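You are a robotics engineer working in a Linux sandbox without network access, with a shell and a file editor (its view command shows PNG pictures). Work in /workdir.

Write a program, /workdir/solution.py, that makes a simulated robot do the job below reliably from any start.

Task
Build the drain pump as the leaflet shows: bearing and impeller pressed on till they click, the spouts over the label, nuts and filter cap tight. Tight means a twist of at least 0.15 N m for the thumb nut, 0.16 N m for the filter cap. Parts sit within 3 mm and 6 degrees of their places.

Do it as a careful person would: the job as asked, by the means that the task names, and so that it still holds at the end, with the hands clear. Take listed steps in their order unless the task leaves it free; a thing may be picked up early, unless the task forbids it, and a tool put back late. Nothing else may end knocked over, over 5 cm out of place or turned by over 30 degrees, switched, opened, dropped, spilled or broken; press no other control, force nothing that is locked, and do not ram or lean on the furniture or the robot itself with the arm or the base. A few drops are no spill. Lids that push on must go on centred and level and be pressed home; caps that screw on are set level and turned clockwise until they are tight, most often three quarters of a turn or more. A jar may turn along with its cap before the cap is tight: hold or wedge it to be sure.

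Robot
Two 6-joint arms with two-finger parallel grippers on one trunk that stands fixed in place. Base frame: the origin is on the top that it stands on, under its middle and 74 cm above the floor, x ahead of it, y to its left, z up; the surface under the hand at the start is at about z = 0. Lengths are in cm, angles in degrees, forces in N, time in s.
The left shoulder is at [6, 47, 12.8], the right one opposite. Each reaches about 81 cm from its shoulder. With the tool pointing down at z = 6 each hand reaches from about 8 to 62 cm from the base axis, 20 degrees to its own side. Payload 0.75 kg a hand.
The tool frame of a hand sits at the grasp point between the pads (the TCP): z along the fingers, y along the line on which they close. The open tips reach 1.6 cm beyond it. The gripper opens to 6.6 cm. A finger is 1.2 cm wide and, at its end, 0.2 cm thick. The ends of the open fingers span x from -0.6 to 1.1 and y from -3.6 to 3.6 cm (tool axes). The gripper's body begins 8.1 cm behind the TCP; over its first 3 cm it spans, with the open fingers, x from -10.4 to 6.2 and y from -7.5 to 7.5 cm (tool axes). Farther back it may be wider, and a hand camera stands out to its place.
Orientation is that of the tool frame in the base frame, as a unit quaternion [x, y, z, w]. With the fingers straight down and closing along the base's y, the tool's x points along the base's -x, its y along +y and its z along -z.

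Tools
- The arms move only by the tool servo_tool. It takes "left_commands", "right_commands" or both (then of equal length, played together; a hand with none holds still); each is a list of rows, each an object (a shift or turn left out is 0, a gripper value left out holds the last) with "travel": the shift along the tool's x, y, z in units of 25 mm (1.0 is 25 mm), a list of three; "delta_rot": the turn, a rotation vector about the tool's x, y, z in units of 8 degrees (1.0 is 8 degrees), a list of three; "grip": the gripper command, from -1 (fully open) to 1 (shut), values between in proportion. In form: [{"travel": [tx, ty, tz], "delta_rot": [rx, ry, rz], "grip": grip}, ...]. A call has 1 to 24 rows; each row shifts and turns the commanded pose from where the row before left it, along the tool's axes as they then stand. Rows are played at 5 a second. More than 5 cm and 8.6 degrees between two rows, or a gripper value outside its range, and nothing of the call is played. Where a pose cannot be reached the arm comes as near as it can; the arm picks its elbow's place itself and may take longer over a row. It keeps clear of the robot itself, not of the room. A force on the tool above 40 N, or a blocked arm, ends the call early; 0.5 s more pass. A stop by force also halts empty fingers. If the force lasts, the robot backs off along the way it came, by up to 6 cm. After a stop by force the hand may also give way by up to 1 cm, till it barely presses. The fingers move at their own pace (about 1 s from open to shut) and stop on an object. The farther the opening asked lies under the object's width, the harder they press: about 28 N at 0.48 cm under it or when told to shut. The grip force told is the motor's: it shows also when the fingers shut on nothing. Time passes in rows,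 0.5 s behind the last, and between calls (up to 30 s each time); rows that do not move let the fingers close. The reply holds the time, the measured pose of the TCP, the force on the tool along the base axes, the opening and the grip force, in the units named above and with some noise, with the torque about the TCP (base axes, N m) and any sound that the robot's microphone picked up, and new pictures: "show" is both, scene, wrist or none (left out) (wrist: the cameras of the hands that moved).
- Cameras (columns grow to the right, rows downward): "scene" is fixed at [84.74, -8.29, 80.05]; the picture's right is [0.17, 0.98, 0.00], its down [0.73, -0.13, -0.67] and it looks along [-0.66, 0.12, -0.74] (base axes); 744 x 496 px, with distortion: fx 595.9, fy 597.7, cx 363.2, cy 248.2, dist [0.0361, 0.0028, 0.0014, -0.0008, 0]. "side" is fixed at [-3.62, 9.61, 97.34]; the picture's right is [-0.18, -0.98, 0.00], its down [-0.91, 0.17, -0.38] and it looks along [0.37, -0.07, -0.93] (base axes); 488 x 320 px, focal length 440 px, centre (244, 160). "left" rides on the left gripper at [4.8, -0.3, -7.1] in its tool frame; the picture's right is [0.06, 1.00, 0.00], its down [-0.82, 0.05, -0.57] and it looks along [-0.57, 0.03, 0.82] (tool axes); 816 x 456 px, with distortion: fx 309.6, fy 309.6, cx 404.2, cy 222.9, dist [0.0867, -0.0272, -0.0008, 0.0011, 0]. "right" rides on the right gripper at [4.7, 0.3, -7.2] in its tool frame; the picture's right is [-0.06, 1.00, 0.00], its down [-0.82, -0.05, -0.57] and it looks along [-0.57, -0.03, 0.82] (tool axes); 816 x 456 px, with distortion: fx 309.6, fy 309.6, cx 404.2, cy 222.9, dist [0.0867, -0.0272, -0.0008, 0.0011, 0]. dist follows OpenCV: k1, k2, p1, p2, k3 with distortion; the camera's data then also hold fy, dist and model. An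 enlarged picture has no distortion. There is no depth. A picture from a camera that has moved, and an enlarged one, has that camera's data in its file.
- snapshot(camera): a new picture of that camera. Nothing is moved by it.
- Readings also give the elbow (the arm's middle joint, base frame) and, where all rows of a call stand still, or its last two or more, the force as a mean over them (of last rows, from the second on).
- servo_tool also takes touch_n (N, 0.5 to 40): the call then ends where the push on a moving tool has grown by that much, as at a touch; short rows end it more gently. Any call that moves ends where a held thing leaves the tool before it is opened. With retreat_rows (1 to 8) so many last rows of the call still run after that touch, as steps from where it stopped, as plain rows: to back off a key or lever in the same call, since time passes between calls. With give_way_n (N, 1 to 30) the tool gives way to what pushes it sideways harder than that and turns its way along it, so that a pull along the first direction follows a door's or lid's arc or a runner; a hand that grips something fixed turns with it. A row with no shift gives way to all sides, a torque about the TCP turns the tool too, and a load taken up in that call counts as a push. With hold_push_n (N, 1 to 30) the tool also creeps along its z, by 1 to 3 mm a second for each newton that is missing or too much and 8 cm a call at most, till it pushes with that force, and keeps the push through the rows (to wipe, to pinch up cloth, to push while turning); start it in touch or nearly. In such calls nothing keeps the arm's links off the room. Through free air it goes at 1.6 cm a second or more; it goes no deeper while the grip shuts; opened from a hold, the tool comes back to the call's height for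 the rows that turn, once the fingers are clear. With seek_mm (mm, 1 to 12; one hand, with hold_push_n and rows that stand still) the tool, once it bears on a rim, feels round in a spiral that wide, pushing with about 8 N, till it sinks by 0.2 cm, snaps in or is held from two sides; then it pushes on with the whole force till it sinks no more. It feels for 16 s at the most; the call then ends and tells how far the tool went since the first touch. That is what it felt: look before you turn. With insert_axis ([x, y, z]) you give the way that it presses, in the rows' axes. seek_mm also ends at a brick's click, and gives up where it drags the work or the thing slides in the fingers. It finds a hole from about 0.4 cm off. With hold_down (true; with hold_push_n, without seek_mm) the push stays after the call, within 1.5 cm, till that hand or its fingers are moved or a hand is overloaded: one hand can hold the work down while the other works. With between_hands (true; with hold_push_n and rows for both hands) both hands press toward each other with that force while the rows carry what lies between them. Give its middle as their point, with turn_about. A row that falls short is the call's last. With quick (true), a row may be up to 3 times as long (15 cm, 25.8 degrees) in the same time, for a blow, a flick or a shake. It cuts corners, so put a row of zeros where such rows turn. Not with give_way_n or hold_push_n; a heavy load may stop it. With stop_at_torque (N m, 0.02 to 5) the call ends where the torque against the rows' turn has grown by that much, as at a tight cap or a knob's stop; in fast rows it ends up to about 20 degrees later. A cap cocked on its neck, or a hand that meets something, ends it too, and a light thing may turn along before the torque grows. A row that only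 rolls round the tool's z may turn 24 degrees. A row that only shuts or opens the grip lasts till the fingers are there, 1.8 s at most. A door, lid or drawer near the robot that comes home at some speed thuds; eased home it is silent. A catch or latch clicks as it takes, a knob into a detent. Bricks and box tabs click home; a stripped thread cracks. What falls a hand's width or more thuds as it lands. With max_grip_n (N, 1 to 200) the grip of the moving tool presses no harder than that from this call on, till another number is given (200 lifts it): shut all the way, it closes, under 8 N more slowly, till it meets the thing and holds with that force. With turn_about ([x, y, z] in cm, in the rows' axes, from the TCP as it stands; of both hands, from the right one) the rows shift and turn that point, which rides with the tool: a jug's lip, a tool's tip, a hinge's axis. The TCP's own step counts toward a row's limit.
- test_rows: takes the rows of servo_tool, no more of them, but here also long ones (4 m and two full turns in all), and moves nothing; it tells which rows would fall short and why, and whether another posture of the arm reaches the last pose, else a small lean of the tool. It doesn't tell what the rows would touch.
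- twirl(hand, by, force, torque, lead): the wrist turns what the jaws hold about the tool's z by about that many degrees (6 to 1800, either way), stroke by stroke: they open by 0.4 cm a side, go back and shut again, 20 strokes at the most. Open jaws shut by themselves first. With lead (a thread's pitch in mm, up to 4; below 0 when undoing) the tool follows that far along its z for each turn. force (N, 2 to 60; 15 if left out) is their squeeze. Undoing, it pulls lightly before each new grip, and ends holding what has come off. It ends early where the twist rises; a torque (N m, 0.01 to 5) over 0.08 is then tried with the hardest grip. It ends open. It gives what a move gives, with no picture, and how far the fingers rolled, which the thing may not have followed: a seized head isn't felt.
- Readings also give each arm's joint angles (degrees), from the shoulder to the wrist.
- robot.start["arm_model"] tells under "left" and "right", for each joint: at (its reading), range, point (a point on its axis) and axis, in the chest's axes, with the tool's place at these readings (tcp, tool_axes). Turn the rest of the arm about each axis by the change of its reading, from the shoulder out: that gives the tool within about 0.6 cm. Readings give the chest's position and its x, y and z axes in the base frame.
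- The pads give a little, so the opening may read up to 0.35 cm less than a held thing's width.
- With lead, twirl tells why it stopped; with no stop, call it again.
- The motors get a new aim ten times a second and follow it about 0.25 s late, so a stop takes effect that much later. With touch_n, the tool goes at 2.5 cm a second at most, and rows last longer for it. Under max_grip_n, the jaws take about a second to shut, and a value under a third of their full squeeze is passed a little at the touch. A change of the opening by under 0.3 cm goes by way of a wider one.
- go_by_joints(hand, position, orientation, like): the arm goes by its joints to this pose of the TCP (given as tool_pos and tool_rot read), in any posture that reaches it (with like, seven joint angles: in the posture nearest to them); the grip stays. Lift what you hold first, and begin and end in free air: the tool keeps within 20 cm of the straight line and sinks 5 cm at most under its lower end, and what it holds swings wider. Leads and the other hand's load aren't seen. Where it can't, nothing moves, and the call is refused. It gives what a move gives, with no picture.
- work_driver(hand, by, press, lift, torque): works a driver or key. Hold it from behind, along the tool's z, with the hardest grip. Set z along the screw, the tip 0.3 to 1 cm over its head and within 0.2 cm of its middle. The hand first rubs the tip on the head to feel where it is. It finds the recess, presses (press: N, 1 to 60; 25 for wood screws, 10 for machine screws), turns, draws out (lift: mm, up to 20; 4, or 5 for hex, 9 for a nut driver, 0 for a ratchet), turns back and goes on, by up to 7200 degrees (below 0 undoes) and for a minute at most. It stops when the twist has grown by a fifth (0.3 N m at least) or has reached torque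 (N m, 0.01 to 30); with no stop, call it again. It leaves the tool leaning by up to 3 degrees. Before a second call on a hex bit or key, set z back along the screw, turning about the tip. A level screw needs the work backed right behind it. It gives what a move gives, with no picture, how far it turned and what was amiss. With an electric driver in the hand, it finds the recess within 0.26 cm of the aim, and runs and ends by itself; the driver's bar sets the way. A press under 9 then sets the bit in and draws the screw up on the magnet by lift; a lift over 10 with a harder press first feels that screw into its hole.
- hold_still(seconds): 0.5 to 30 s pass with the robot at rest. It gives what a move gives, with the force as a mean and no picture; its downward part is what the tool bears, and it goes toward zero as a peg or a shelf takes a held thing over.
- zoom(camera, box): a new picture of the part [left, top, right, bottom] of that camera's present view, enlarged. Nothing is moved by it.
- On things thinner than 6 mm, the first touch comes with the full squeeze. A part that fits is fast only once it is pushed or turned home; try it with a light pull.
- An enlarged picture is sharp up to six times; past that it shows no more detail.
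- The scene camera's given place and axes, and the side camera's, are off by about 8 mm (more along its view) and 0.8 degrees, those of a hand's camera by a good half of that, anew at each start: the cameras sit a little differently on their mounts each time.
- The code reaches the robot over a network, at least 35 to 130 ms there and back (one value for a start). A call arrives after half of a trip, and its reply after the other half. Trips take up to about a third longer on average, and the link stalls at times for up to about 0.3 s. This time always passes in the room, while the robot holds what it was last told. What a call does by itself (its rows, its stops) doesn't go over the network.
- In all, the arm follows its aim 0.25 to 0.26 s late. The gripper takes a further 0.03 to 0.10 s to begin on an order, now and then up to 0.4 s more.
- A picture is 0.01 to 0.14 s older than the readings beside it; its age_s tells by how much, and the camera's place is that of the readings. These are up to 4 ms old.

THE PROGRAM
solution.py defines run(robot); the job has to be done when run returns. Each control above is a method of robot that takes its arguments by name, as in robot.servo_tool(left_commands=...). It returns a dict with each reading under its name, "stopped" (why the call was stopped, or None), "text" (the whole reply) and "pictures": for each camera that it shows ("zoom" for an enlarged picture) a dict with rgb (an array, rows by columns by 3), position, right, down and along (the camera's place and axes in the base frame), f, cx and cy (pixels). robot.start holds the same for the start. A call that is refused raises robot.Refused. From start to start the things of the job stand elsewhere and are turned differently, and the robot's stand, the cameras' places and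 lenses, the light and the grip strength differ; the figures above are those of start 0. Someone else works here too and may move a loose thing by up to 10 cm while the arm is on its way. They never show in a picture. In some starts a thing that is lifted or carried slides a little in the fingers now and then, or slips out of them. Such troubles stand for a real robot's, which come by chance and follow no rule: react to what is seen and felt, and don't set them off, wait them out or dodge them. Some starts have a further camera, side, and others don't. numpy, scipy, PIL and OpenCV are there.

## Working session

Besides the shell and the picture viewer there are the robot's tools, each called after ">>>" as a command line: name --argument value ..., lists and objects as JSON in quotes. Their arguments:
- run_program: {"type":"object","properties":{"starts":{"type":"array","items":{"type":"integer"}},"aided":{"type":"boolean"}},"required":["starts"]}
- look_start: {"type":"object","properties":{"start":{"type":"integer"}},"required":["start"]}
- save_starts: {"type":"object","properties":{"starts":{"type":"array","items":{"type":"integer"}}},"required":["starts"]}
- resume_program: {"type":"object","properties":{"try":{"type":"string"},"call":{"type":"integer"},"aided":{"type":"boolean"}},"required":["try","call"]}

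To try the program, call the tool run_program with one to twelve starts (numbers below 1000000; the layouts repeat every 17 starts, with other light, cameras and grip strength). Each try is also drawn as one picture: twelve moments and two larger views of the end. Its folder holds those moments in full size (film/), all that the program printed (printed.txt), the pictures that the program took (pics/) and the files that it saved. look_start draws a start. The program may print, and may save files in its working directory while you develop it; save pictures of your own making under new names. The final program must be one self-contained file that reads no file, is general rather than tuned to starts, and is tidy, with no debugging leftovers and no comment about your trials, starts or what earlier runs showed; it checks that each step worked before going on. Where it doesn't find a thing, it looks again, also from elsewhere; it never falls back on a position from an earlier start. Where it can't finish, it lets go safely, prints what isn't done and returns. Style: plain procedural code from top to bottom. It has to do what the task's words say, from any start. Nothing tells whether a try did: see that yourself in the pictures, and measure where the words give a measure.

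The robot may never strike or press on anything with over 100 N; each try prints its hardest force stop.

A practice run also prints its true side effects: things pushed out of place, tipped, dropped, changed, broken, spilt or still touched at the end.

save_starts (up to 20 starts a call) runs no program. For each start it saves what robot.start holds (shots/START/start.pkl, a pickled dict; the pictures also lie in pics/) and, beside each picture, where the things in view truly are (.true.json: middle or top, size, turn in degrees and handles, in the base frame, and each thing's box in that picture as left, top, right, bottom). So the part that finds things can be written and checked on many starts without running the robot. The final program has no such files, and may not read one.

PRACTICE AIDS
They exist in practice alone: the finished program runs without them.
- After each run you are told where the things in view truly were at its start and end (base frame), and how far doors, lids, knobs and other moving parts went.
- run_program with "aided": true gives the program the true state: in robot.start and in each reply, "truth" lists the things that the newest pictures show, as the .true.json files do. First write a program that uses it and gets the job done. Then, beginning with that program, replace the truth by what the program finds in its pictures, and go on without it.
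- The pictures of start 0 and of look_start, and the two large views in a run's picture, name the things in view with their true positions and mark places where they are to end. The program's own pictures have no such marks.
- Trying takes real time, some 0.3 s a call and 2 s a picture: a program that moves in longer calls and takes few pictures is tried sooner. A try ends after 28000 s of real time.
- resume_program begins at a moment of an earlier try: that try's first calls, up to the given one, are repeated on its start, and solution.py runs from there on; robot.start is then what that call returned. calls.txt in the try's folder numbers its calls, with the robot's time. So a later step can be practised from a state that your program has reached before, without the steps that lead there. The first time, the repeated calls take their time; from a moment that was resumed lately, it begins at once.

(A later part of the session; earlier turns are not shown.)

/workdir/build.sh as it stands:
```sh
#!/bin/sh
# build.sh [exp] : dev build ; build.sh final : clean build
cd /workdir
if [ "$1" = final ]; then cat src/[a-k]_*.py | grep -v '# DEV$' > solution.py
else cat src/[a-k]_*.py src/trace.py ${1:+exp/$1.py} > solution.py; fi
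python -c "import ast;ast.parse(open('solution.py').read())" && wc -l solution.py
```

View /workdir/runs/034_start106/film.png

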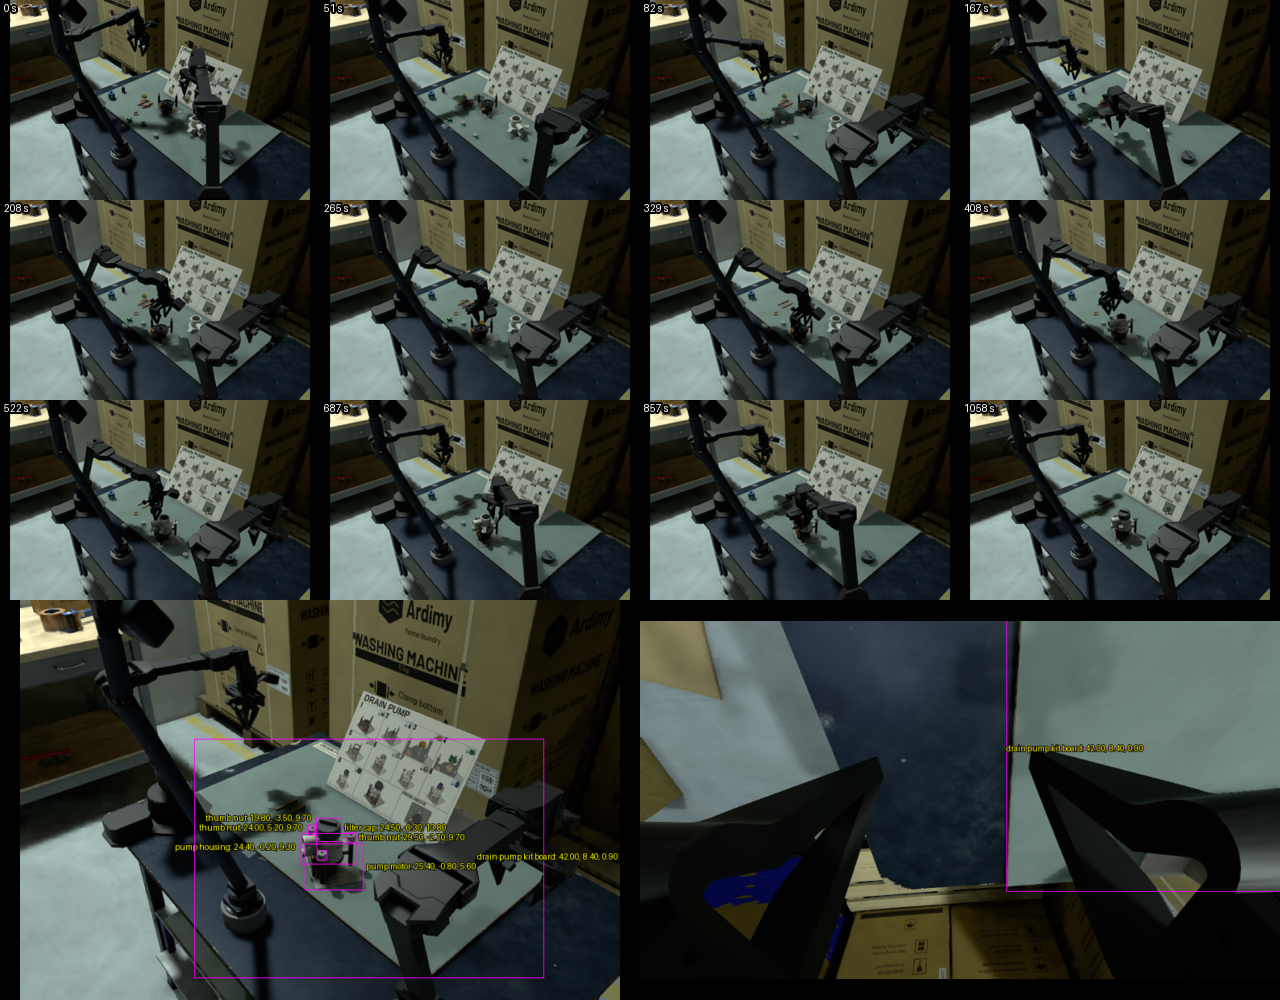

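```bash
cd /workdir && grep -il "crack\|thud" runs/034_*/log.txt; grep -h " ! " runs/034_*/log.txt | sed 's/^\[[0-9]* [0-9]*s\] *//' | cut -c1-110 | sed 's/[0-9.]\+/N/g' | sort | uniq -c | sort -rn | head -20; echo; grep -B14 -A8 "LOSE filter" runs/034_start113/log.txt | cut -c1-190; echo; tail -16 runs/034_start113/log.txt | cut -c1-190
```

```text
     16 ! servo_tool None ['heard: snap']
      9 ! servo_tool stopped in row N (left hand): it sank and bears again, or is held from two sides; the commanded p
      4 ! servo_tool None ["left hand out of reach, approached as far as the arm can: row N (row N: the arm can't take
      3 ! servo_tool stopped in row N (right hand): it sank and bears again, or is held from two sides; the commanded 
      3 ! servo_tool None ['the right tool went since the first touch: [N, N, -N]']
      3 ! servo_tool None ['the left tool went since the first touch: [N, -N, -N]']
      2 ! servo_tool None ['the left tool went since the first touch: [-N, N, -N]']
      1 ! servo_tool stopped in row N (right hand): the held thing left the tool; the commanded pose is now the measur
      1 ! servo_tool None ['the left tool went since the first touch: [-N, -N, -N]']

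[471 801s]  #164 fitted nut s=0.77 p=0.79 n=296 [19.86 -4.24  8.93] tilt 0.6 d [-0.03  0.14  0.03 -0.26  0.55 -0.04]
[471 801s]    offset [-0.13  0.06  0.  ] 0.06 right [19.88 -4.52  9.75] axis [-0.45  0.16] gap 2.76 gf 0.10 F [-2.0, -7.9, -1.6] T [0.07, -0.01, -0.11] q [ 72.2  20.2  84.4  -0.5  75.4 -11.6
[472 803s]    step 0.00 right [19.85 -4.27  9.78] axis [-0.58 -0.51] gap 2.09 gf 29.60 F [-0.7, -4.6, 11.9] T [-0.23, 0.15, 0.07] q [72.2 20.2 84.4 -0.4 74.7  3.2]
[473 804s]    step 0.07 right [19.78 -4.21  9.76] axis [-0.61 -0.63] gap 2.09 gf 29.60 F [-0.3, -0.4, 12.7] T [-0.24, 0.13, 0.14] q [72.2 20.1 84.5 -0.4 74.5 19. ]
[474 805s]    step 0.11 right [19.86 -4.03  9.69] axis [-0.98 -1.01] gap 2.02 gf 29.00 F [1.0, -0.3, 7.8] T [-0.2, 0.0, 0.18] q [72.2 20.1 84.6 -0.6 73.9 34.6]
[475 806s]    step 0.24 right [19.93 -4.    9.69] axis [-0.97 -0.98] gap 2.02 gf 28.80 F [0.8, -4.2, 7.1] T [0.04, 0.06, 0.31] q [72.1 20.2 84.6 -0.6 74.  50.7]
[476 807s]    step 0.34 right [19.95 -3.98  9.68] axis [-1.16 -0.93] gap 2.02 gf 29.00 F [-0.2, -4.5, 6.7] T [0.1, 0.02, 0.41] q [72.1 20.2 84.7 -0.8 73.9 56.7]
[480 811s]  #165 pump s=0.75 p=0.75 n=450 [24.41 -0.64  0.84] tilt 0.5 d [ 0.2   0.18 -0.04 -0.07 -0.33 -3.41]
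[481 811s]  #166 fitted nut s=0.81 p=0.83 n=295 [19.87 -3.98  8.9 ] tilt 0.5 d [ 0.02 -0.04 -0.   -0.38  0.35 -0.01]
[481 811s] FASTENED nut True (array([-0.04,  0.01, -0.  ]), np.float64(0.5))
[481 811s] CHECKPOINT filter real 1712 cpu 59
[481 811s] FIT filter left lean 0.00
[484 818s]  #167 filter s=0.10 p=0.14 n=197 [42.73 19.53  0.56] tilt 0.2 d [-0.52 -0.57 -0.34  0.23 -0.11 -0.09]
[485 818s]  #168 filter
[485 818s] LOSE filter [43.25 20.1   0.9 ]
[486 822s] VISIT left [43.25 20.1   1.9 ] [38.19 24.44 17.41]
[489 822s]  #169 cell 43 20 0
[489 822s]  #170 cell 43 25 0
[489 822s]  #171 cell 43 15 0
[489 822s]  #172 lead filter s=0.66 p=0.68 n=547 [46.77 15.07  0.72] tilt 1.7
[490 849s] VISIT left [46.72 15.11  2.93] [40.06 17.64 17.85]
[491 849s]  #173 rough filter s=0.76 p=0.78 n=520 [46.5  15.29  0.95] tilt 0.2 d [-0.27  0.22  0.23  0.99  1.29  0.2 ]
[492 849s]    rivals 0.80 0.54

[558 977s]    offset [-0.04  0.05  0.1 ] 0.20 right [24.43 -0.82 13.7 ] axis [-0.52 -0.38] gap 6.60 gf 0.00 F [-3.2, -8.5, -1.7] T [0.06, -0.04, -0.09] q [ 68.6  29.   62.7  -0.4  87.8 -41.8
[560 982s]  #193 fitted cap s=0.64 p=0.66 n=411 [24.34 -0.58 11.82] tilt 0.2 d [-0.04  0.    0.02 -0.03  0.02 12.48]
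[560 982s]    offset [0.01 0.07 0.  ] 0.07 right [24.44 -0.71 13.57] axis [-0.62 -0.73] gap 6.60 gf 0.10 F [0.6, -1.1, 1.0] T [-0.07, 0.03, -0.08] q [ 68.7  28.9  63.   -0.3  87.1 -41.8]
[561 985s]    step 0.05 right [24.4  -0.65 13.54] axis [-1.02 -1.68] gap 5.70 gf 28.50 F [-0.4, -3.5, 6.6] T [-0.13, -0.03, 0.13] q [ 68.7  28.2  64.3  -0.3  85.5 -26.9]
[562 986s]    step 0.04 right [24.37 -0.65 13.51] axis [-1.29 -1.48] gap 5.69 gf 28.80 F [0.1, -0.9, 6.8] T [-0.19, -0.27, 0.12] q [ 68.7  28.3  64.2  -0.7  85.6 -11. ]
[563 987s]    step 0.04 right [24.32 -0.64 13.49] axis [-1.39 -1.43] gap 5.69 gf 28.20 F [1.8, 1.4, 7.9] T [-0.35, -0.24, 0.12] q [68.8 28.4 64.1 -0.8 85.7  5.5]
[564 988s]    step 0.05 right [24.3  -0.62 13.46] axis [-1.42 -1.38] gap 5.69 gf 29.20 F [2.6, 4.8, 9.5] T [-0.44, -0.15, 0.13] q [68.7 28.4 64.2 -0.8 85.6 21.1]
[566 990s]  #194 fitted cap s=0.63 p=0.63 n=406 [24.26 -0.74 11.73] tilt 0.4 d [ -0.02  -0.04  -0.07  -0.31   0.59 126.98]
[566 990s]    offset [0.05 0.07 0.  ] 0.09 right [24.34 -0.83 13.59] axis [-0.55 -0.62] gap 6.60 gf 0.10 F [-4.9, -11.0, -2.8] T [0.1, -0.05, -0.09] q [ 68.7  28.7  63.4  -0.3  87.1 -41.6]
[567 993s]    step 0.21 right [24.31 -0.81 13.57] axis [-0.79 -1.43] gap 5.68 gf 29.00 F [2.1, 3.1, 12.4] T [-0.24, 0.28, 0.3] q [ 68.6  28.1  64.5  -0.2  85.8 -27. ]
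[568 994s]    step 0.31 right [24.29 -0.81 13.56] axis [-0.99 -1.4 ] gap 5.68 gf 28.70 F [-1.2, -6.1, 4.5] T [-0.02, 0.02, 0.4] q [ 68.7  28.1  64.5  -0.4  85.8 -21.2]
[569 995s]    step 0.61 right [24.27 -0.81 13.56] axis [-1.04 -1.36] gap 5.68 gf 29.10 F [-2.1, -8.3, 6.2] T [0.0, 0.07, 0.7] q [ 68.7  28.1  64.5  -0.5  85.8 -15.7]
[572 998s]  #195 pump s=0.72 p=0.70 n=254 [24.3  -0.78  0.89] tilt 0.5 d [ 0.01 -0.06 -0.01 -0.3  -0.18 -3.45]
[573 998s]  #196 fitted cap s=0.68 p=0.70 n=416 [24.24 -0.7  11.72] tilt 0.3 d [ -0.05   0.05  -0.07   0.02   0.54 104.45]
[573 998s] FASTENED cap True (array([-0.05,  0.05, -0.07]), np.float64(0.3))
[574 1003s] FINISH [] MB 333 real 2074 cpu 101
```

```bash
cd /workdir && grep " step \|FASTENED" runs/034_start118/log.txt | awk '{printf "%s ", ($3=="step")?$4:"|"$4"\n"}'; grep " step \|FASTENED" runs/034_start115/log.txt | awk '{printf "%s ", ($3=="step")?$4:"|"$4"\n"}'; grep " step \|FASTENED" runs/034_start119/log.txt | awk '{printf "%s ", ($3=="step")?$4:"|"$4"\n"}'; grep -B12 -A8 "LOSE nut" runs/034_start115/log.txt | cut -c1-190
```

```text
0.05 0.06 0.08 0.08 0.07 0.06 0.05 0.07 0.04 0.09 0.09 0.02 0.10 0.05 0.07 -0.01 0.13 0.10 0.10 0.22 0.26 |nut
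 0.06 0.02 0.05 0.03 0.02 0.02 0.04 0.10 0.01 0.02 0.04 0.04 0.04 0.00 0.04 0.09 0.01 0.06 0.08 0.18 0.24 0.28 |nut
 0.05 0.06 0.04 0.06 0.01 0.07 0.04 0.03 0.04 0.02 0.02 0.04 0.04 0.04 0.08 0.05 0.02 0.02 0.09 0.16 0.21 0.19 0.10 0.05 0.27 |nut
 0.12 0.08 0.11 0.10 0.08 0.07 0.06 0.05 0.08 0.06 0.04 0.12 0.16 0.26 0.30 |cap
 0.09 0.05 0.07 0.05 0.04 0.07 0.01 0.05 0.02 0.04 0.05 0.06 0.05 0.01 0.03 0.06 0.04 0.04 0.11 0.13 0.16 0.23 0.29 |nut
 -0.02 0.04 -0.01 0.01 0.03 0.03 0.06 0.04 0.04 0.04 0.03 0.01 0.07 0.02 0.01 0.08 0.25 0.18 0.15 0.05 0.36 |nut
 0.27 0.31 |nut
 0.06 0.08 0.06 0.08 0.07 0.02 0.04 0.04 0.09 0.01 0.07 0.08 0.05 0.04 0.10 0.23 0.29 |nut
 0.06 0.07 0.11 0.01 0.05 0.04 0.07 0.09 0.07 0.06 0.07 0.03 0.13 0.25 0.28 |cap
 0.03 0.01 -0.01 0.00 0.01 0.04 0.05 0.02 -0.01 0.06 0.03 0.06 0.01 0.05 0.07 0.03 0.04 0.05 0.12 0.17 0.09 0.02 0.26 0.31 |nut
 0.02 0.03 0.03 0.09 0.03 0.01 0.02 0.06 0.05 0.03 0.04 0.03 0.04 0.05 0.05 0.02 0.07 0.02 0.15 0.25 0.24 |nut
 0.05 0.06 0.06 0.06 0.07 0.04 0.07 0.08 0.02 0.01 -0.01 -0.02 0.01 0.01 0.01 0.02 0.13 0.18 0.20 0.23 0.14 0.15 0.20 0.20 |nut
 |nut
 0.22 0.20 0.10 0.14 0.32 |nut
 0.03 0.05 0.04 0.02 0.05 -0.01 0.05 0.08 0.29 0.30 |cap
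 [343 526s]    step 0.16 left [22.46  5.05  9.75] axis [-0.33  0.58] gap 2.00 gf 33.70 F [-3.0, 2.9, 12.1] T [0.22, 0.24, 0.24] q [68.6 20.5 84.  -0.1 74.8 -5.3]
[344 527s]    step 0.23 left [22.49  5.05  9.75] axis [-0.28  0.43] gap 2.00 gf 33.00 F [-4.4, 6.6, 9.8] T [0.08, 0.19, 0.31] q [ 68.6  20.6  83.8  -0.1  75.1 -11.2]
[345 528s]    step 0.29 left [22.51  5.05  9.74] axis [-0.27  0.59] gap 2.00 gf 33.00 F [-2.8, 3.8, 10.3] T [0.19, 0.2, 0.37] q [ 68.6  20.5  84.   -0.   74.9 -17. ]
[349 533s]  #141 pump s=0.73 p=0.73 n=594 [25.07 -0.14  0.85] tilt 0.2 d [-0.18 -0.3  -0.04  0.21  0.13 -3.65]
[350 533s]  #142 fitted nut s=0.80 p=0.84 n=295 [22.52  4.9   8.91] tilt 0.5 d [ 0.    0.05 -0.    0.33 -0.41 -0.01]
[350 533s] FASTENED nut True (array([ 0.03,  0.04, -0.  ]), np.float64(0.5))
[350 533s] CHECKPOINT nut real 1054 cpu 57
[350 533s] FIT nut right lean 0.00
[353 542s]  #143 nut s=0.11 p=0.15 n=302 [ 39.48 -12.42   0.67] tilt 0.5 d [-0.54 -0.06 -0.26  0.11 -0.44  6.65]
[354 542s]  #144 rough nut s=0.18 p=0.19 n=269 [ 39.49 -14.75   1.  ] tilt 0.4 d [-0.53 -2.39  0.07 -0.13 -0.38  0.04]
[355 542s]    rivals 0.20
[355 542s]  #145 nut s=0.18 p=0.20 n=269 [ 39.46 -14.7    1.04] tilt 0.9 d [-0.56 -2.33  0.11 -0.18 -0.87  0.12]
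[355 542s] LOSE nut [ 40.02 -12.36   0.93]
[356 545s] VISIT right [ 40.02 -12.36   1.9 ] [ 34.7  -16.83  17.5 ]
[360 545s]  #146 cell 40 -12 0
[360 545s]  #147 cell 43 -15 0
[360 545s]  #148 cell 33 -15 0
[360 545s]  #149 cell 43 -5 0
[360 545s]  #150 lead nut s=0.69 p=0.71 n=273 [ 42.84 -20.21   1.25] tilt 0.2
[361 548s] VISIT right [ 42.84 -20.22   2.12] [ 37.48 -24.68  17.73]
[362 548s]  #151 rough nut s=0.78 p=0.81 n=300 [ 42.86 -20.28   1.3 ] tilt 0.1 d [ 0.02 -0.07  0.05 -0.28 -0.18 -0.02]
```

```bash
cd /workdir && ./build.sh final && python lint.py | cut -c1-200 | head; awk 'length>120' solution.py; grep -n "DEV\|open(\|pickle\|truth\|trace(\|log(\|tell(" solution.py; cp solution.py final_035.py; diff final_032.py solution.py
```

```text
2137 solution.py
UNDEFINED run trouble
['position', 'down', 'along', 'cx', 'cy', 's edges onto the picture', 'text', 'snapshot', 'axis', 'chest position', 'point', 'xyz', ' errors and the landmarks', 'gap', 's pose in the part', 'the pump 
270:# The ranges of log(red / green) and log(blue / green); parts that aren't listed are grey.
507:        twins = [other for apart, other in rivals if apart < 0.25 and np.trace(other[:3, :3].T @ guess[:3, :3]) > 2.95]
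536:    red, green, blue = np.log(np.median(sample(view['image'], grid).reshape(-1, 3)[inside], axis=0) + 4)
892c892,893
<     """Finds the camera's place on the hand from where it shows the fingers."""
---
>     """Finds the camera's place on the hand from where it shows the fingers; tells whether they showed clearly."""
>     scores = []
897c898,900
<         fit = search(model, [view['tool'] @ shift(z=z) for z in (0, -0.6, 0.6)], spread(0.6, 0.6, 0.6, 0.6), view, 1.6)
---
>         depths = sorted(np.linspace(-3.2, 3.2, 17), key=abs)
>         guesses = [shift(*depth * view['pose'][:3, 2]) @ view['tool'] for depth in depths]
>         fit = search(model, guesses, spread(0.6, 0.6, 0.6, 0.6), view, 1.6)
899a903,904
>         scores.append(fit['score'])
>     return max(scores) > 0.75
2077,2078c2082,2085
<         move(arm, shift(36, np.copysign(40, arm['shoulder'][1]), 19) @ turn('y', 20) @ DOWN, pace=4.5, rest=1)
<         calibrate_fingers(arm)
---
>         for x, y in ((36, 40), (33, 32), (30, 42)):
>             move(arm, shift(x, np.copysign(y, arm['shoulder'][1]), 19) @ turn('y', 20) @ DOWN, pace=4.5, rest=1)
>             if calibrate_fingers(arm):
>                 break
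```

>>> run_program --starts '[121,122,123,124,125,126,127,128,129,130]'

```text
start 121: the program ran to its end; ended at 1182 s after 637 calls; force stops 0; side effects: none; picture: runs/035_start121/film.png
truly, at the start (base frame, cm): pump motor middle [18.3, -0.6, 5.6], turned -109.0 degrees; magnet rotor middle [40.4, 17.0, 4.0], turned 112.0 degrees; seal ring middle [33.2, 16.1, 2.0], turned -90.0 degrees; pump housing middle [36.8, -22.9, 4.7], turned -90.0 degrees; fluff filter middle [43.6, 25.3, 3.5], turned 160.0 degrees; brass bearing middle [15.6, 18.5, 1.5], turned 149.0 degrees; impeller middle [35.6, 8.9, 1.7], turned 113.0 degrees; thumb nut middle [18.9, 13.8, 1.7], turned -91.0 degrees; thumb nut middle [41.0, -3.4, 1.7], turned -147.0 degrees; thumb nut middle [35.1, -35.3, 1.7], turned -126.0 degrees; filter cap middle [16.6, -26.4, 2.9], turned -179.0 degrees; drain pump kit board middle [41.5, -2.5, 0.9], turned -90.0 degrees; leaflet middle [58.6, -2.6, 14.2], turned -90.0 degrees
truly, at the end (base frame, cm): pump motor middle [26.1, -1.6, 5.6], turned -126.0 degrees; magnet rotor middle [25.2, -1.0, 4.6], turned 80.0 degrees; seal ring middle [25.2, -1.0, 5.8], turned -141.0 degrees; pump housing middle [25.2, -0.9, 9.3], turned -126.0 degrees; fluff filter middle [25.1, -1.0, 11.5], turned 99.0 degrees; brass bearing middle [25.2, -1.0, 5.8], turned 92.0 degrees; impeller middle [25.2, -1.0, 7.2], turned 39.0 degrees; thumb nut middle [25.8, 4.6, 9.7], turned -139.0 degrees; thumb nut middle [29.8, -4.3, 9.7], turned 137.0 degrees; thumb nut middle [20.1, -3.3, 9.7], turned -134.0 degrees; filter cap middle [25.2, -1.0, 13.8], turned 175.0 degrees
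The pump is built.

start 122: the program ran to its end; ended at 1022 s after 635 calls; force stops 0; side effects: none; picture: runs/035_start122/film.png
truly, at the start (base frame, cm): pump motor middle [36.7, -6.2, 5.6], turned 154.0 degrees; magnet rotor middle [23.2, -10.2, 4.0], turned 135.0 degrees; seal ring middle [33.0, 13.7, 2.0], turned -92.0 degrees; pump housing middle [35.4, -25.4, 4.7], turned -92.0 degrees; fluff filter middle [22.7, 0.5, 3.5], turned 41.0 degrees; brass bearing middle [43.2, 15.2, 1.5], turned 152.0 degrees; impeller middle [40.2, 27.2, 1.7], turned -110.0 degrees; thumb nut middle [34.1, 6.6, 1.7], turned -89.0 degrees; thumb nut middle [14.9, -33.1, 1.7], turned -125.0 degrees; thumb nut middle [31.8, -37.1, 1.7], turned 100.0 degrees; filter cap middle [38.6, -36.7, 2.9], turned 7.0 degrees; drain pump kit board middle [40.8, -5.1, 0.9], turned -92.0 degrees; leaflet middle [57.8, -5.8, 14.2], turned -92.0 degrees
truly, at the end (base frame, cm): pump motor middle [23.7, 0.0, 5.6], turned 155.0 degrees; magnet rotor middle [24.2, 1.0, 4.6], turned 123.0 degrees; seal ring middle [24.2, 0.9, 5.8], turned -112.0 degrees; pump housing middle [24.3, 1.1, 9.3], turned 155.0 degrees; fluff filter middle [24.3, 1.0, 11.5], turned 79.0 degrees; brass bearing middle [24.2, 1.0, 5.8], turned 81.0 degrees; impeller middle [24.2, 1.0, 7.2], turned -130.0 degrees; thumb nut middle [21.0, 5.6, 9.7], turned -176.0 degrees; thumb nut middle [29.8, 1.5, 9.7], turned -173.0 degrees; thumb nut middle [21.8, -4.1, 9.7], turned 130.0 degrees; filter cap middle [24.3, 1.0, 13.8], turned 44.0 degrees; drain pump kit board middle [40.8, -5.2, 0.9], turned -92.0 degrees
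The pump is built.

start 123: the program ran to its end; ended at 1103 s after 620 calls; force stops 0; side effects: none; picture: runs/035_start123/film.png
truly, at the start (base frame, cm): pump motor middle [40.1, 14.1, 5.6], turned -101.0 degrees; magnet rotor middle [30.2, 45.9, 4.0], turned 87.0 degrees; seal ring middle [32.7, 26.5, 2.0], turned -88.0 degrees; pump housing middle [38.5, -7.9, 4.7], turned -19.0 degrees; fluff filter middle [21.2, 44.8, 3.5], turned -138.0 degrees; brass bearing middle [36.8, 33.4, 1.5], turned 2.0 degrees; impeller middle [17.1, 19.5, 1.7], turned -68.0 degrees; thumb nut middle [21.0, 12.5, 1.7], turned 5.0 degrees; thumb nut middle [27.4, -24.6, 1.7], turned -151.0 degrees; thumb nut middle [20.0, 1.0, 1.7], turned 73.0 degrees; filter cap middle [35.5, -30.9, 2.9], turned -110.0 degrees; drain pump kit board middle [41.9, 8.4, 0.9], turned -88.0 degrees; leaflet middle [59.0, 9.1, 14.2], turned -88.0 degrees
truly, at the end (base frame, cm): pump motor middle [25.8, 0.2, 5.6], turned -116.0 degrees; magnet rotor middle [24.8, 0.7, 4.6], turned 12.0 degrees; seal ring middle [24.9, 0.7, 5.8], turned -72.0 degrees; pump housing middle [24.8, 0.7, 9.3], turned -117.0 degrees; brass bearing middle [24.8, 0.7, 5.8], turned -81.0 degrees; impeller middle [24.8, 0.7, 7.2], turned -40.0 degrees; thumb nut middle [20.2, -2.5, 9.7], turned 149.0 degrees; thumb nut middle [29.9, -1.8, 9.7], turned 103.0 degrees; thumb nut middle [24.4, 6.3, 9.7], turned 37.0 degrees; filter cap middle [24.8, 0.7, 13.8], turned -80.0 degrees; drain pump kit board middle [42.0, 8.4, 0.9], turned -88.0 degrees
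The pump is built.

start 124: the program ran to its end; ended at 1086 s after 639 calls; force stops 0; side effects: none; picture: runs/035_start124/film.png
truly, at the start (base frame, cm): pump motor middle [38.8, 1.5, 5.6], turned -176.0 degrees; magnet rotor middle [27.4, 6.0, 4.0], turned -38.0 degrees; seal ring middle [34.2, 20.3, 2.0], turned -92.0 degrees; pump housing middle [17.9, -10.2, 4.7], turned -101.0 degrees; fluff filter middle [28.5, 12.6, 3.5], turned 121.0 degrees; brass bearing middle [14.6, 4.5, 1.2], turned -94.0 degrees; impeller middle [25.8, 27.7, 1.7], turned -107.0 degrees; thumb nut middle [17.1, 9.8, 1.7], turned -151.0 degrees; thumb nut middle [15.4, -25.1, 1.7], turned -130.0 degrees; thumb nut middle [31.1, -18.2, 1.7], turned -150.0 degrees; filter cap middle [42.6, -14.3, 2.9], turned -60.0 degrees; drain pump kit board middle [42.1, 1.6, 0.9], turned -92.0 degrees; leaflet middle [59.2, 1.0, 14.2], turned -92.0 degrees
truly, at the end (base frame, cm): pump motor middle [24.5, 0.6, 5.6], turned 134.0 degrees; magnet rotor middle [25.3, 1.4, 4.6], turned -68.0 degrees; seal ring middle [25.3, 1.4, 5.8], turned -111.0 degrees; pump housing middle [25.3, 1.4, 9.3], turned 134.0 degrees; fluff filter middle [25.3, 1.4, 11.5], turned 89.0 degrees; brass bearing middle [25.3, 1.4, 5.8], turned 144.0 degrees; impeller middle [25.3, 1.4, 7.2], turned -136.0 degrees; thumb nut middle [30.7, -0.2, 9.7], turned 104.0 degrees; thumb nut middle [24.0, 6.8, 9.7], turned -137.0 degrees; thumb nut middle [21.3, -2.5, 9.7], turned 176.0 degrees; filter cap middle [25.3, 1.3, 13.8], turned -40.0 degrees
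The pump is built.

start 125: the program ran to its end; ended at 1121 s after 650 calls; force stops 0; side effects: none; picture: runs/035_start125/film.png
truly, at the start (base frame, cm): pump motor middle [37.4, 1.5, 5.6], turned 93.0 degrees; magnet rotor middle [24.6, 24.6, 4.0], turned 103.0 degrees; seal ring middle [34.7, 13.5, 2.0], turned -90.0 degrees; pump housing middle [19.0, -5.8, 4.7], turned -179.0 degrees; fluff filter middle [12.1, 11.1, 1.9], turned 86.0 degrees; brass bearing middle [35.5, 21.1, 1.5], turned -34.0 degrees; impeller middle [15.3, 18.8, 1.4], turned 121.0 degrees; thumb nut middle [21.6, 11.8, 1.7], turned -111.0 degrees; thumb nut middle [28.6, -41.0, 1.7], turned -3.0 degrees; thumb nut middle [45.2, -15.0, 1.7], turned -77.0 degrees; filter cap middle [36.7, -15.6, 2.9], turned -33.0 degrees; drain pump kit board middle [43.2, -5.0, 0.9], turned -90.0 degrees; leaflet middle [60.3, -5.0, 14.2], turned -90.0 degrees
truly, at the end (base frame, cm): pump motor middle [23.4, 0.5, 5.6], turned 124.0 degrees; magnet rotor middle [24.3, 1.1, 4.6], turned 41.0 degrees; seal ring middle [24.3, 1.1, 5.8], turned -122.0 degrees; pump housing middle [24.4, 1.1, 9.3], turned 124.0 degrees; fluff filter middle [24.4, 1.0, 11.5], turned 124.0 degrees; brass bearing middle [24.3, 1.1, 5.8], turned -56.0 degrees; impeller middle [24.3, 1.1, 7.2], turned 43.0 degrees; thumb nut middle [19.7, -2.1, 9.7], turned -27.0 degrees; thumb nut middle [29.4, -1.4, 9.7], turned -35.0 degrees; thumb nut middle [23.9, 6.7, 9.7], turned -39.0 degrees; filter cap middle [24.4, 1.1, 13.8], turned -4.0 degrees
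The pump is built.

start 126: the program ran to its end; ended at 1034 s after 622 calls; force stops 0; side effects: none; picture: runs/035_start126/film.png
truly, at the start (base frame, cm): pump motor middle [23.8, -3.5, 5.6], turned -166.0 degrees; magnet rotor middle [24.9, -22.1, 4.0], turned -50.0 degrees; seal ring middle [34.1, 14.8, 2.0], turned -91.0 degrees; pump housing middle [37.4, -24.3, 4.7], turned -91.0 degrees; fluff filter middle [29.3, 30.8, 3.5], turned 5.0 degrees; brass bearing middle [25.8, 23.4, 1.5], turned 54.0 degrees; impeller middle [18.1, 24.1, 1.7], turned 129.0 degrees; thumb nut middle [26.8, -42.6, 1.7], turned -94.0 degrees; thumb nut middle [40.6, 3.8, 1.7], turned -9.0 degrees; thumb nut middle [36.1, -15.0, 1.7], turned -113.0 degrees; filter cap middle [18.1, -35.8, 2.9], turned 109.0 degrees; drain pump kit board middle [42.3, -3.8, 0.9], turned -91.0 degrees; leaflet middle [59.4, -4.1, 14.2], turned -91.0 degrees
truly, at the end (base frame, cm): pump motor middle [24.8, 1.4, 5.6], turned 133.0 degrees; magnet rotor middle [25.6, 2.2, 4.6], turned -56.0 degrees; seal ring middle [25.7, 2.2, 5.8], turned -124.0 degrees; pump housing middle [25.7, 2.2, 9.3], turned 149.0 degrees; fluff filter middle [25.7, 2.1, 11.5], turned -48.0 degrees; brass bearing middle [25.6, 2.2, 5.8], turned -13.0 degrees; impeller middle [25.6, 2.2, 7.2], turned 119.0 degrees; thumb nut middle [31.0, 0.6, 9.7], turned -91.0 degrees; thumb nut middle [24.3, 7.7, 9.7], turned -92.0 degrees; thumb nut middle [21.5, -1.6, 9.7], turned -114.0 degrees; filter cap middle [25.7, 2.1, 13.8], turned 149.0 degrees
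The pump is built.

start 127: the program ran to its end; ended at 1014 s after 600 calls; force stops 0; side effects: none; picture: runs/035_start127/film.png
truly, at the start (base frame, cm): pump motor middle [21.8, -10.8, 5.6], turned 180.0 degrees; magnet rotor middle [30.4, 3.3, 4.0], turned -1.0 degrees; seal ring middle [32.1, 11.1, 2.0], turned -87.0 degrees; pump housing middle [31.6, -37.2, 4.7], turned 18.0 degrees; fluff filter middle [34.6, 26.9, 3.5], turned -150.0 degrees; brass bearing middle [26.2, 24.3, 1.5], turned -114.0 degrees; impeller middle [43.7, 1.6, 1.7], turned -86.0 degrees; thumb nut middle [43.6, -34.3, 1.7], turned 56.0 degrees; thumb nut middle [19.7, -23.1, 1.7], turned -69.0 degrees; thumb nut middle [14.8, -32.6, 1.0], turned 137.0 degrees; filter cap middle [40.3, -13.8, 2.9], turned -110.0 degrees; drain pump kit board middle [41.5, -7.0, 0.9], turned -87.0 degrees; leaflet middle [58.6, -6.1, 14.2], turned -87.0 degrees
truly, at the end (base frame, cm): pump motor middle [23.2, -0.9, 5.6], turned 156.0 degrees; magnet rotor middle [23.6, 0.1, 4.6], turned -8.0 degrees; seal ring middle [23.6, 0.1, 5.8], turned -125.0 degrees; pump housing middle [23.6, 0.2, 9.3], turned 156.0 degrees; fluff filter middle [23.7, 0.2, 11.5], turned 111.0 degrees; brass bearing middle [23.6, 0.1, 5.8], turned -170.0 degrees; impeller middle [23.6, 0.1, 7.2], turned 143.0 degrees; thumb nut middle [21.4, -5.1, 9.7], turned 82.0 degrees; thumb nut middle [29.2, 0.7, 9.7], turned -103.0 degrees; thumb nut middle [20.3, 4.6, 9.7], turned -170.0 degrees; filter cap middle [23.6, 0.2, 13.8], turned -74.0 degrees; drain pump kit board middle [41.6, -7.0, 0.9], turned -87.0 degrees
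The pump is built.

start 128: the program ran to its end; ended at 965 s after 579 calls; force stops 0; side effects: none; picture: runs/035_start128/film.png
truly, at the start (base frame, cm): pump motor middle [13.0, -22.9, 5.3], turned 53.0 degrees; magnet rotor middle [34.6, -14.3, 4.0], turned -58.0 degrees; seal ring middle [34.4, 15.8, 2.0], turned -90.0 degrees; pump housing middle [38.3, -23.2, 4.7], turned -90.0 degrees; fluff filter middle [39.4, 6.1, 3.5], turned -81.0 degrees; brass bearing middle [34.5, 36.0, 1.5], turned 119.0 degrees; impeller middle [46.7, 0.1, 1.7], turned -13.0 degrees; thumb nut middle [28.4, 10.2, 1.7], turned 5.0 degrees; thumb nut middle [19.1, 2.4, 1.7], turned -112.0 degrees; thumb nut middle [25.8, -14.5, 1.7], turned -164.0 degrees; filter cap middle [37.0, -33.6, 2.9], turned -175.0 degrees; drain pump kit board middle [42.9, -2.7, 0.9], turned -90.0 degrees; leaflet middle [60.0, -2.7, 14.2], turned -90.0 degrees
truly, at the end (base frame, cm): pump motor middle [22.2, 2.0, 5.6], turned 29.0 degrees; magnet rotor middle [22.7, 1.0, 4.6], turned -34.0 degrees; seal ring middle [22.7, 0.9, 5.8], turned -105.0 degrees; pump housing middle [22.7, 0.9, 9.3], turned 29.0 degrees; fluff filter middle [22.8, 1.0, 11.5], turned -76.0 degrees; brass bearing middle [22.7, 1.0, 5.8], turned 83.0 degrees; impeller middle [22.7, 1.0, 7.2], turned 18.0 degrees; thumb nut middle [20.0, 5.9, 9.7], turned -9.0 degrees; thumb nut middle [28.3, 0.9, 9.7], turned -78.0 degrees; thumb nut middle [19.8, -3.8, 9.7], turned -178.0 degrees; filter cap middle [22.7, 1.0, 13.8], turned -127.0 degrees
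The pump is built.

start 129: the program ran to its end; ended at 966 s after 565 calls; force stops 0; side effects: none; picture: runs/035_start129/film.png
truly, at the start (base frame, cm): pump motor middle [18.9, -22.5, 5.6], turned -43.0 degrees; magnet rotor middle [43.7, -4.1, 4.0], turned 3.0 degrees; seal ring middle [32.2, 14.1, 2.0], turned -90.0 degrees; pump housing middle [38.6, -18.8, 4.7], turned 90.0 degrees; fluff filter middle [37.9, 33.6, 3.5], turned -115.0 degrees; brass bearing middle [34.3, 25.0, 1.5], turned -30.0 degrees; impeller middle [24.1, 13.3, 1.7], turned -48.0 degrees; thumb nut middle [16.3, -2.5, 1.7], turned 94.0 degrees; thumb nut middle [23.6, -10.9, 1.7], turned 109.0 degrees; thumb nut middle [36.6, -30.3, 1.7], turned 130.0 degrees; filter cap middle [26.9, -39.8, 2.9], turned -125.0 degrees; drain pump kit board middle [40.6, -4.5, 0.9], turned -90.0 degrees; leaflet middle [57.6, -4.6, 14.2], turned -90.0 degrees
truly, at the end (base frame, cm): pump motor middle [24.9, 0.7, 5.6], turned -71.0 degrees; magnet rotor middle [23.8, 0.3, 4.6], turned -65.0 degrees; seal ring middle [23.9, 0.4, 5.8], turned -84.0 degrees; pump housing middle [23.8, 0.4, 9.3], turned -71.0 degrees; fluff filter middle [23.8, 0.4, 11.5], turned 109.0 degrees; brass bearing middle [23.9, 0.3, 5.8], turned -71.0 degrees; impeller middle [23.8, 0.3, 7.2], turned -26.0 degrees; thumb nut middle [19.6, 4.0, 9.7], turned 90.0 degrees; thumb nut middle [29.2, 2.1, 9.7], turned 163.0 degrees; thumb nut middle [22.8, -5.2, 9.7], turned 149.0 degrees; filter cap middle [23.9, 0.4, 13.8], turned -92.0 degrees
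The pump is built.

start 130: the program ran to its end; ended at 1055 s after 613 calls; force stops 0; side effects: none; picture: runs/035_start130/film.png
truly, at the start (base frame, cm): pump motor middle [30.2, 5.3, 5.6], turned -17.0 degrees; magnet rotor middle [16.1, 24.9, 4.0], turned 22.0 degrees; seal ring middle [33.5, 19.9, 2.0], turned -90.0 degrees; pump housing middle [35.2, -38.0, 4.7], turned -86.0 degrees; fluff filter middle [43.3, 19.5, 3.5], turned -10.0 degrees; brass bearing middle [16.7, -0.4, 1.5], turned 28.0 degrees; impeller middle [36.4, 39.2, 1.7], turned 167.0 degrees; thumb nut middle [34.1, -6.8, 1.7], turned 9.0 degrees; thumb nut middle [42.1, -27.4, 1.7], turned 175.0 degrees; thumb nut middle [39.8, -8.6, 1.7], turned -60.0 degrees; filter cap middle [16.1, -25.8, 2.9], turned 115.0 degrees; drain pump kit board middle [41.9, 1.3, 0.9], turned -90.0 degrees; leaflet middle [59.0, 1.2, 14.2], turned -90.0 degrees
truly, at the end (base frame, cm): pump motor middle [25.6, 1.5, 5.6], turned -5.0 degrees; seal ring middle [25.5, 0.4, 5.8], turned -80.0 degrees; pump housing middle [25.5, 0.4, 9.3], turned -5.0 degrees; fluff filter middle [25.5, 0.5, 11.5], turned -80.0 degrees; brass bearing middle [25.5, 0.4, 5.8], turned 43.0 degrees; impeller middle [25.5, 0.5, 7.2], turned 129.0 degrees; thumb nut middle [20.4, -1.9, 9.7], turned -79.0 degrees; thumb nut middle [26.0, 6.0, 9.7], turned -154.0 degrees; thumb nut middle [30.1, -2.8, 9.7], turned -95.0 degrees; filter cap middle [25.5, 0.4, 13.8], turned 108.0 degrees
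The pump is built.
```

```bash
cd /workdir; cat camtrack.py; ls runs/035_start126 runs/035_start126/film; ls runs/035_start126/pics | wc -l; ls runs/035_start126/pics | tail -6; head -5 runs/035_start126/calls.txt | cut -c1-200; cat mont.py
```

```text
import sys, glob, json, numpy as np
np.set_printoptions(precision=1, suppress=True)
d='runs/'+sys.argv[1]
calls=[l.split() for l in open(d+'/calls.txt') if 'zoom' in l]
fs=sorted(glob.glob(d+'/pics/*_zoom.json'))
print(len(calls),len(fs))
for c,f in zip(calls,fs):
    if int(sys.argv[2])<=int(c[0])<=int(sys.argv[3]):
        j=json.load(open(f)); print(c[0],c[1],f.split('/')[-1][:4],np.array(j['position']),'dir %.0f'%np.degrees(np.arctan2(j['along'][1],j['along'][0])),'f %.0f'%j['f'])
runs/035_start126:
calls.txt
film
film.png
pics
printed.txt
solution.py

runs/035_start126/film:
00_0s.png
01_49s.png
02_87s.png
03_111s.png
04_156s.png
05_233s.png
06_325s.png
07_469s.png
08_660s.png
09_776s.png
10_906s.png
11_1034s.png
414
672_zoom.json
672_zoom.png
674_zoom.json
674_zoom.png
675_zoom.json
675_zoom.png
1 2.2 s servo_tool
2 3.6 s servo_tool
3 3.6 s zoom
4 4.8 s servo_tool
5 4.9 s zoom
import sys,os
import numpy as np
from PIL import Image, ImageDraw
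# usage: [G=gamma] mont.py out cols scale rot files...
out,cols,sc,rot=sys.argv[1],int(sys.argv[2]),float(sys.argv[3]),int(sys.argv[4]); fs=sys.argv[5:]
g=float(os.environ.get('G',0.65))
ims=[Image.open(f).convert('RGB').rotate(rot) for f in fs]
ims=[i.resize((int(i.width*sc),int(i.height*sc)),Image.LANCZOS) for i in ims]
ims=[Image.fromarray((255*(np.array(i)/255.)**g).astype('uint8')) for i in ims]
w=max(i.width for i in ims);h=max(i.height for i in ims)
M=Image.new('RGB',(w*cols,h*((len(ims)+cols-1)//cols)))
for k,(i,f) in enumerate(zip(ims,fs)):
    ImageDraw.Draw(i).text((2,2),f.split('/')[-1],fill=(255,255,0)); M.paste(i,(w*(k%cols),h*(k//cols)))
M.save(out)
```

View /workdir/runs/035_start126/film.png

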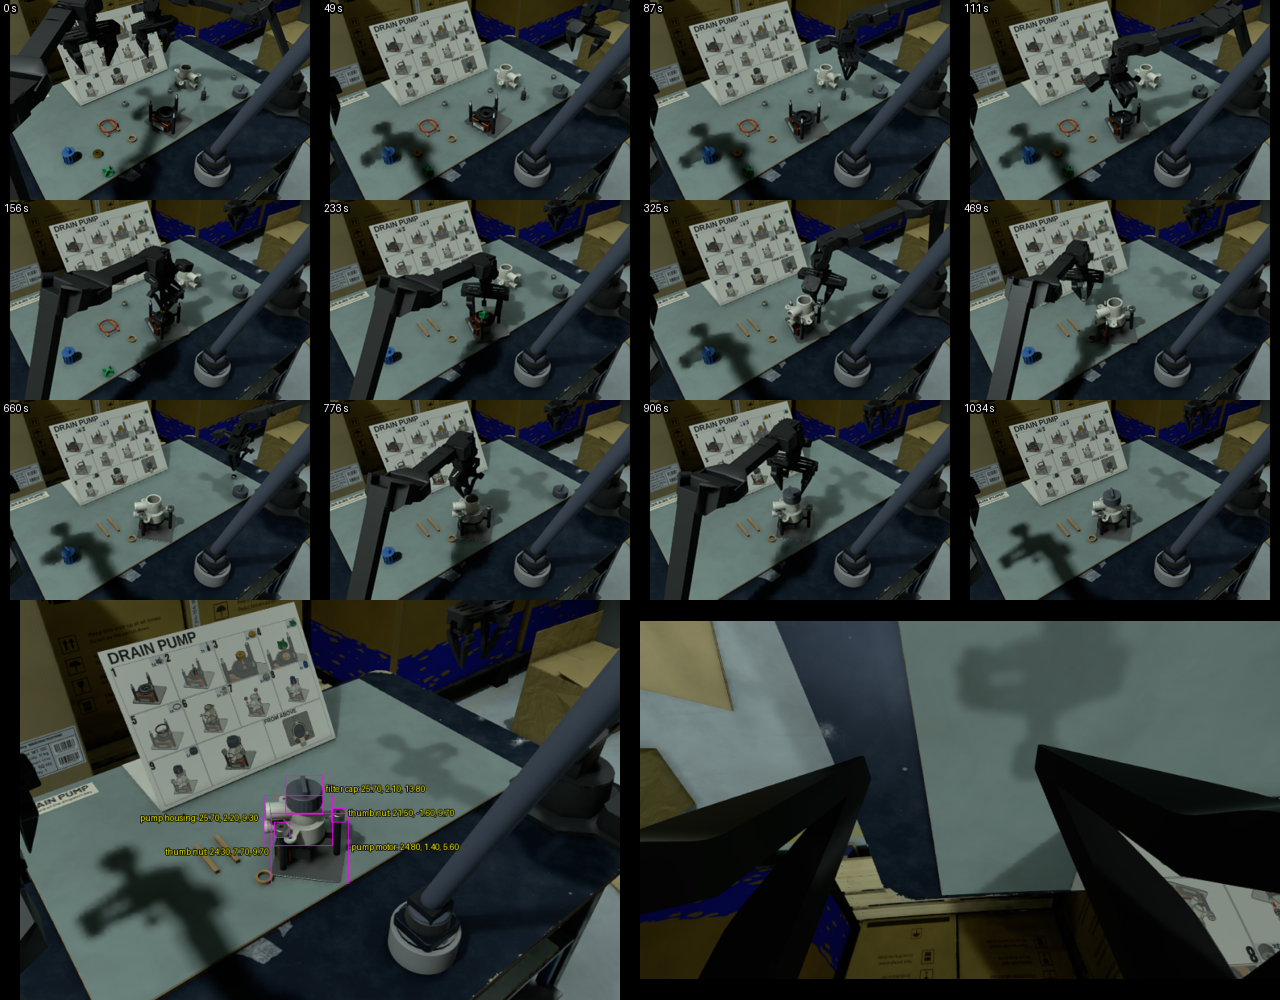

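```bash
cd /workdir && python camtrack.py 035_start126 160 250; python - <<'E'
from PIL import Image
import numpy as np
im=Image.open('/workdir/runs/035_start126/film/11_1034s.png'); print(im.size)
E
python mont.py pics/m.png 2 0.8 0 runs/035_start126/pics/674_zoom.png runs/035_start126/pics/675_zoom.png
```

```text
203 203
168 196.3 194_ [21.6  4.2 19. ] dir -71 f 425
169 196.6 195_ [21.6  4.2 19. ] dir -71 f 789
171 200.2 197_ [31.  17.9 15.1] dir -42 f 681
177 209.6 204_ [19.6  3.  17.6] dir -39 f 569
178 209.8 205_ [19.6  3.  17.6] dir -39 f 441
189 238.1 217_ [19.9  2.9 18. ] dir -40 f 453
190 238.4 218_ [19.9  2.9 18. ] dir -40 f 574
193 247.3 222_ [ 41.5 -26.4  19.5] dir 154 f 561
194 247.5 223_ [ 41.5 -26.4  19.5] dir 154 f 442
195 248.1 224_ [ 41.5 -26.4  19.5] dir 154 f 604
197 251.2 226_ [ 33.7 -23.8  20.1] dir 123 f 579
203 261.9 233_ [19.7 -3.4 23.7] dir 43 f 442
204 262.2 234_ [19.7 -3.4 23.7] dir 43 f 628
219 279.0 250_ [20.  -3.4 23.1] dir 45 f 581
220 279.3 251_ [20.  -3.4 23.2] dir 45 f 486
222 283.3 253_ [ 33.5 -18.5  15.1] dir 50 f 1543
230 293.5 262_ [ 20.1 -10.   22. ] dir 72 f 1105
231 293.7 263_ [ 20.1 -10.   22. ] dir 72 f 431
241 305.2 273_ [19.9 -9.6 21.9] dir 73 f 428
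242 305.6 274_ [19.9 -9.6 22. ] dir 73 f 966
244 307.9 277_ [ 20.  -10.4  21.8] dir 73 f 1012
(640, 400)
```

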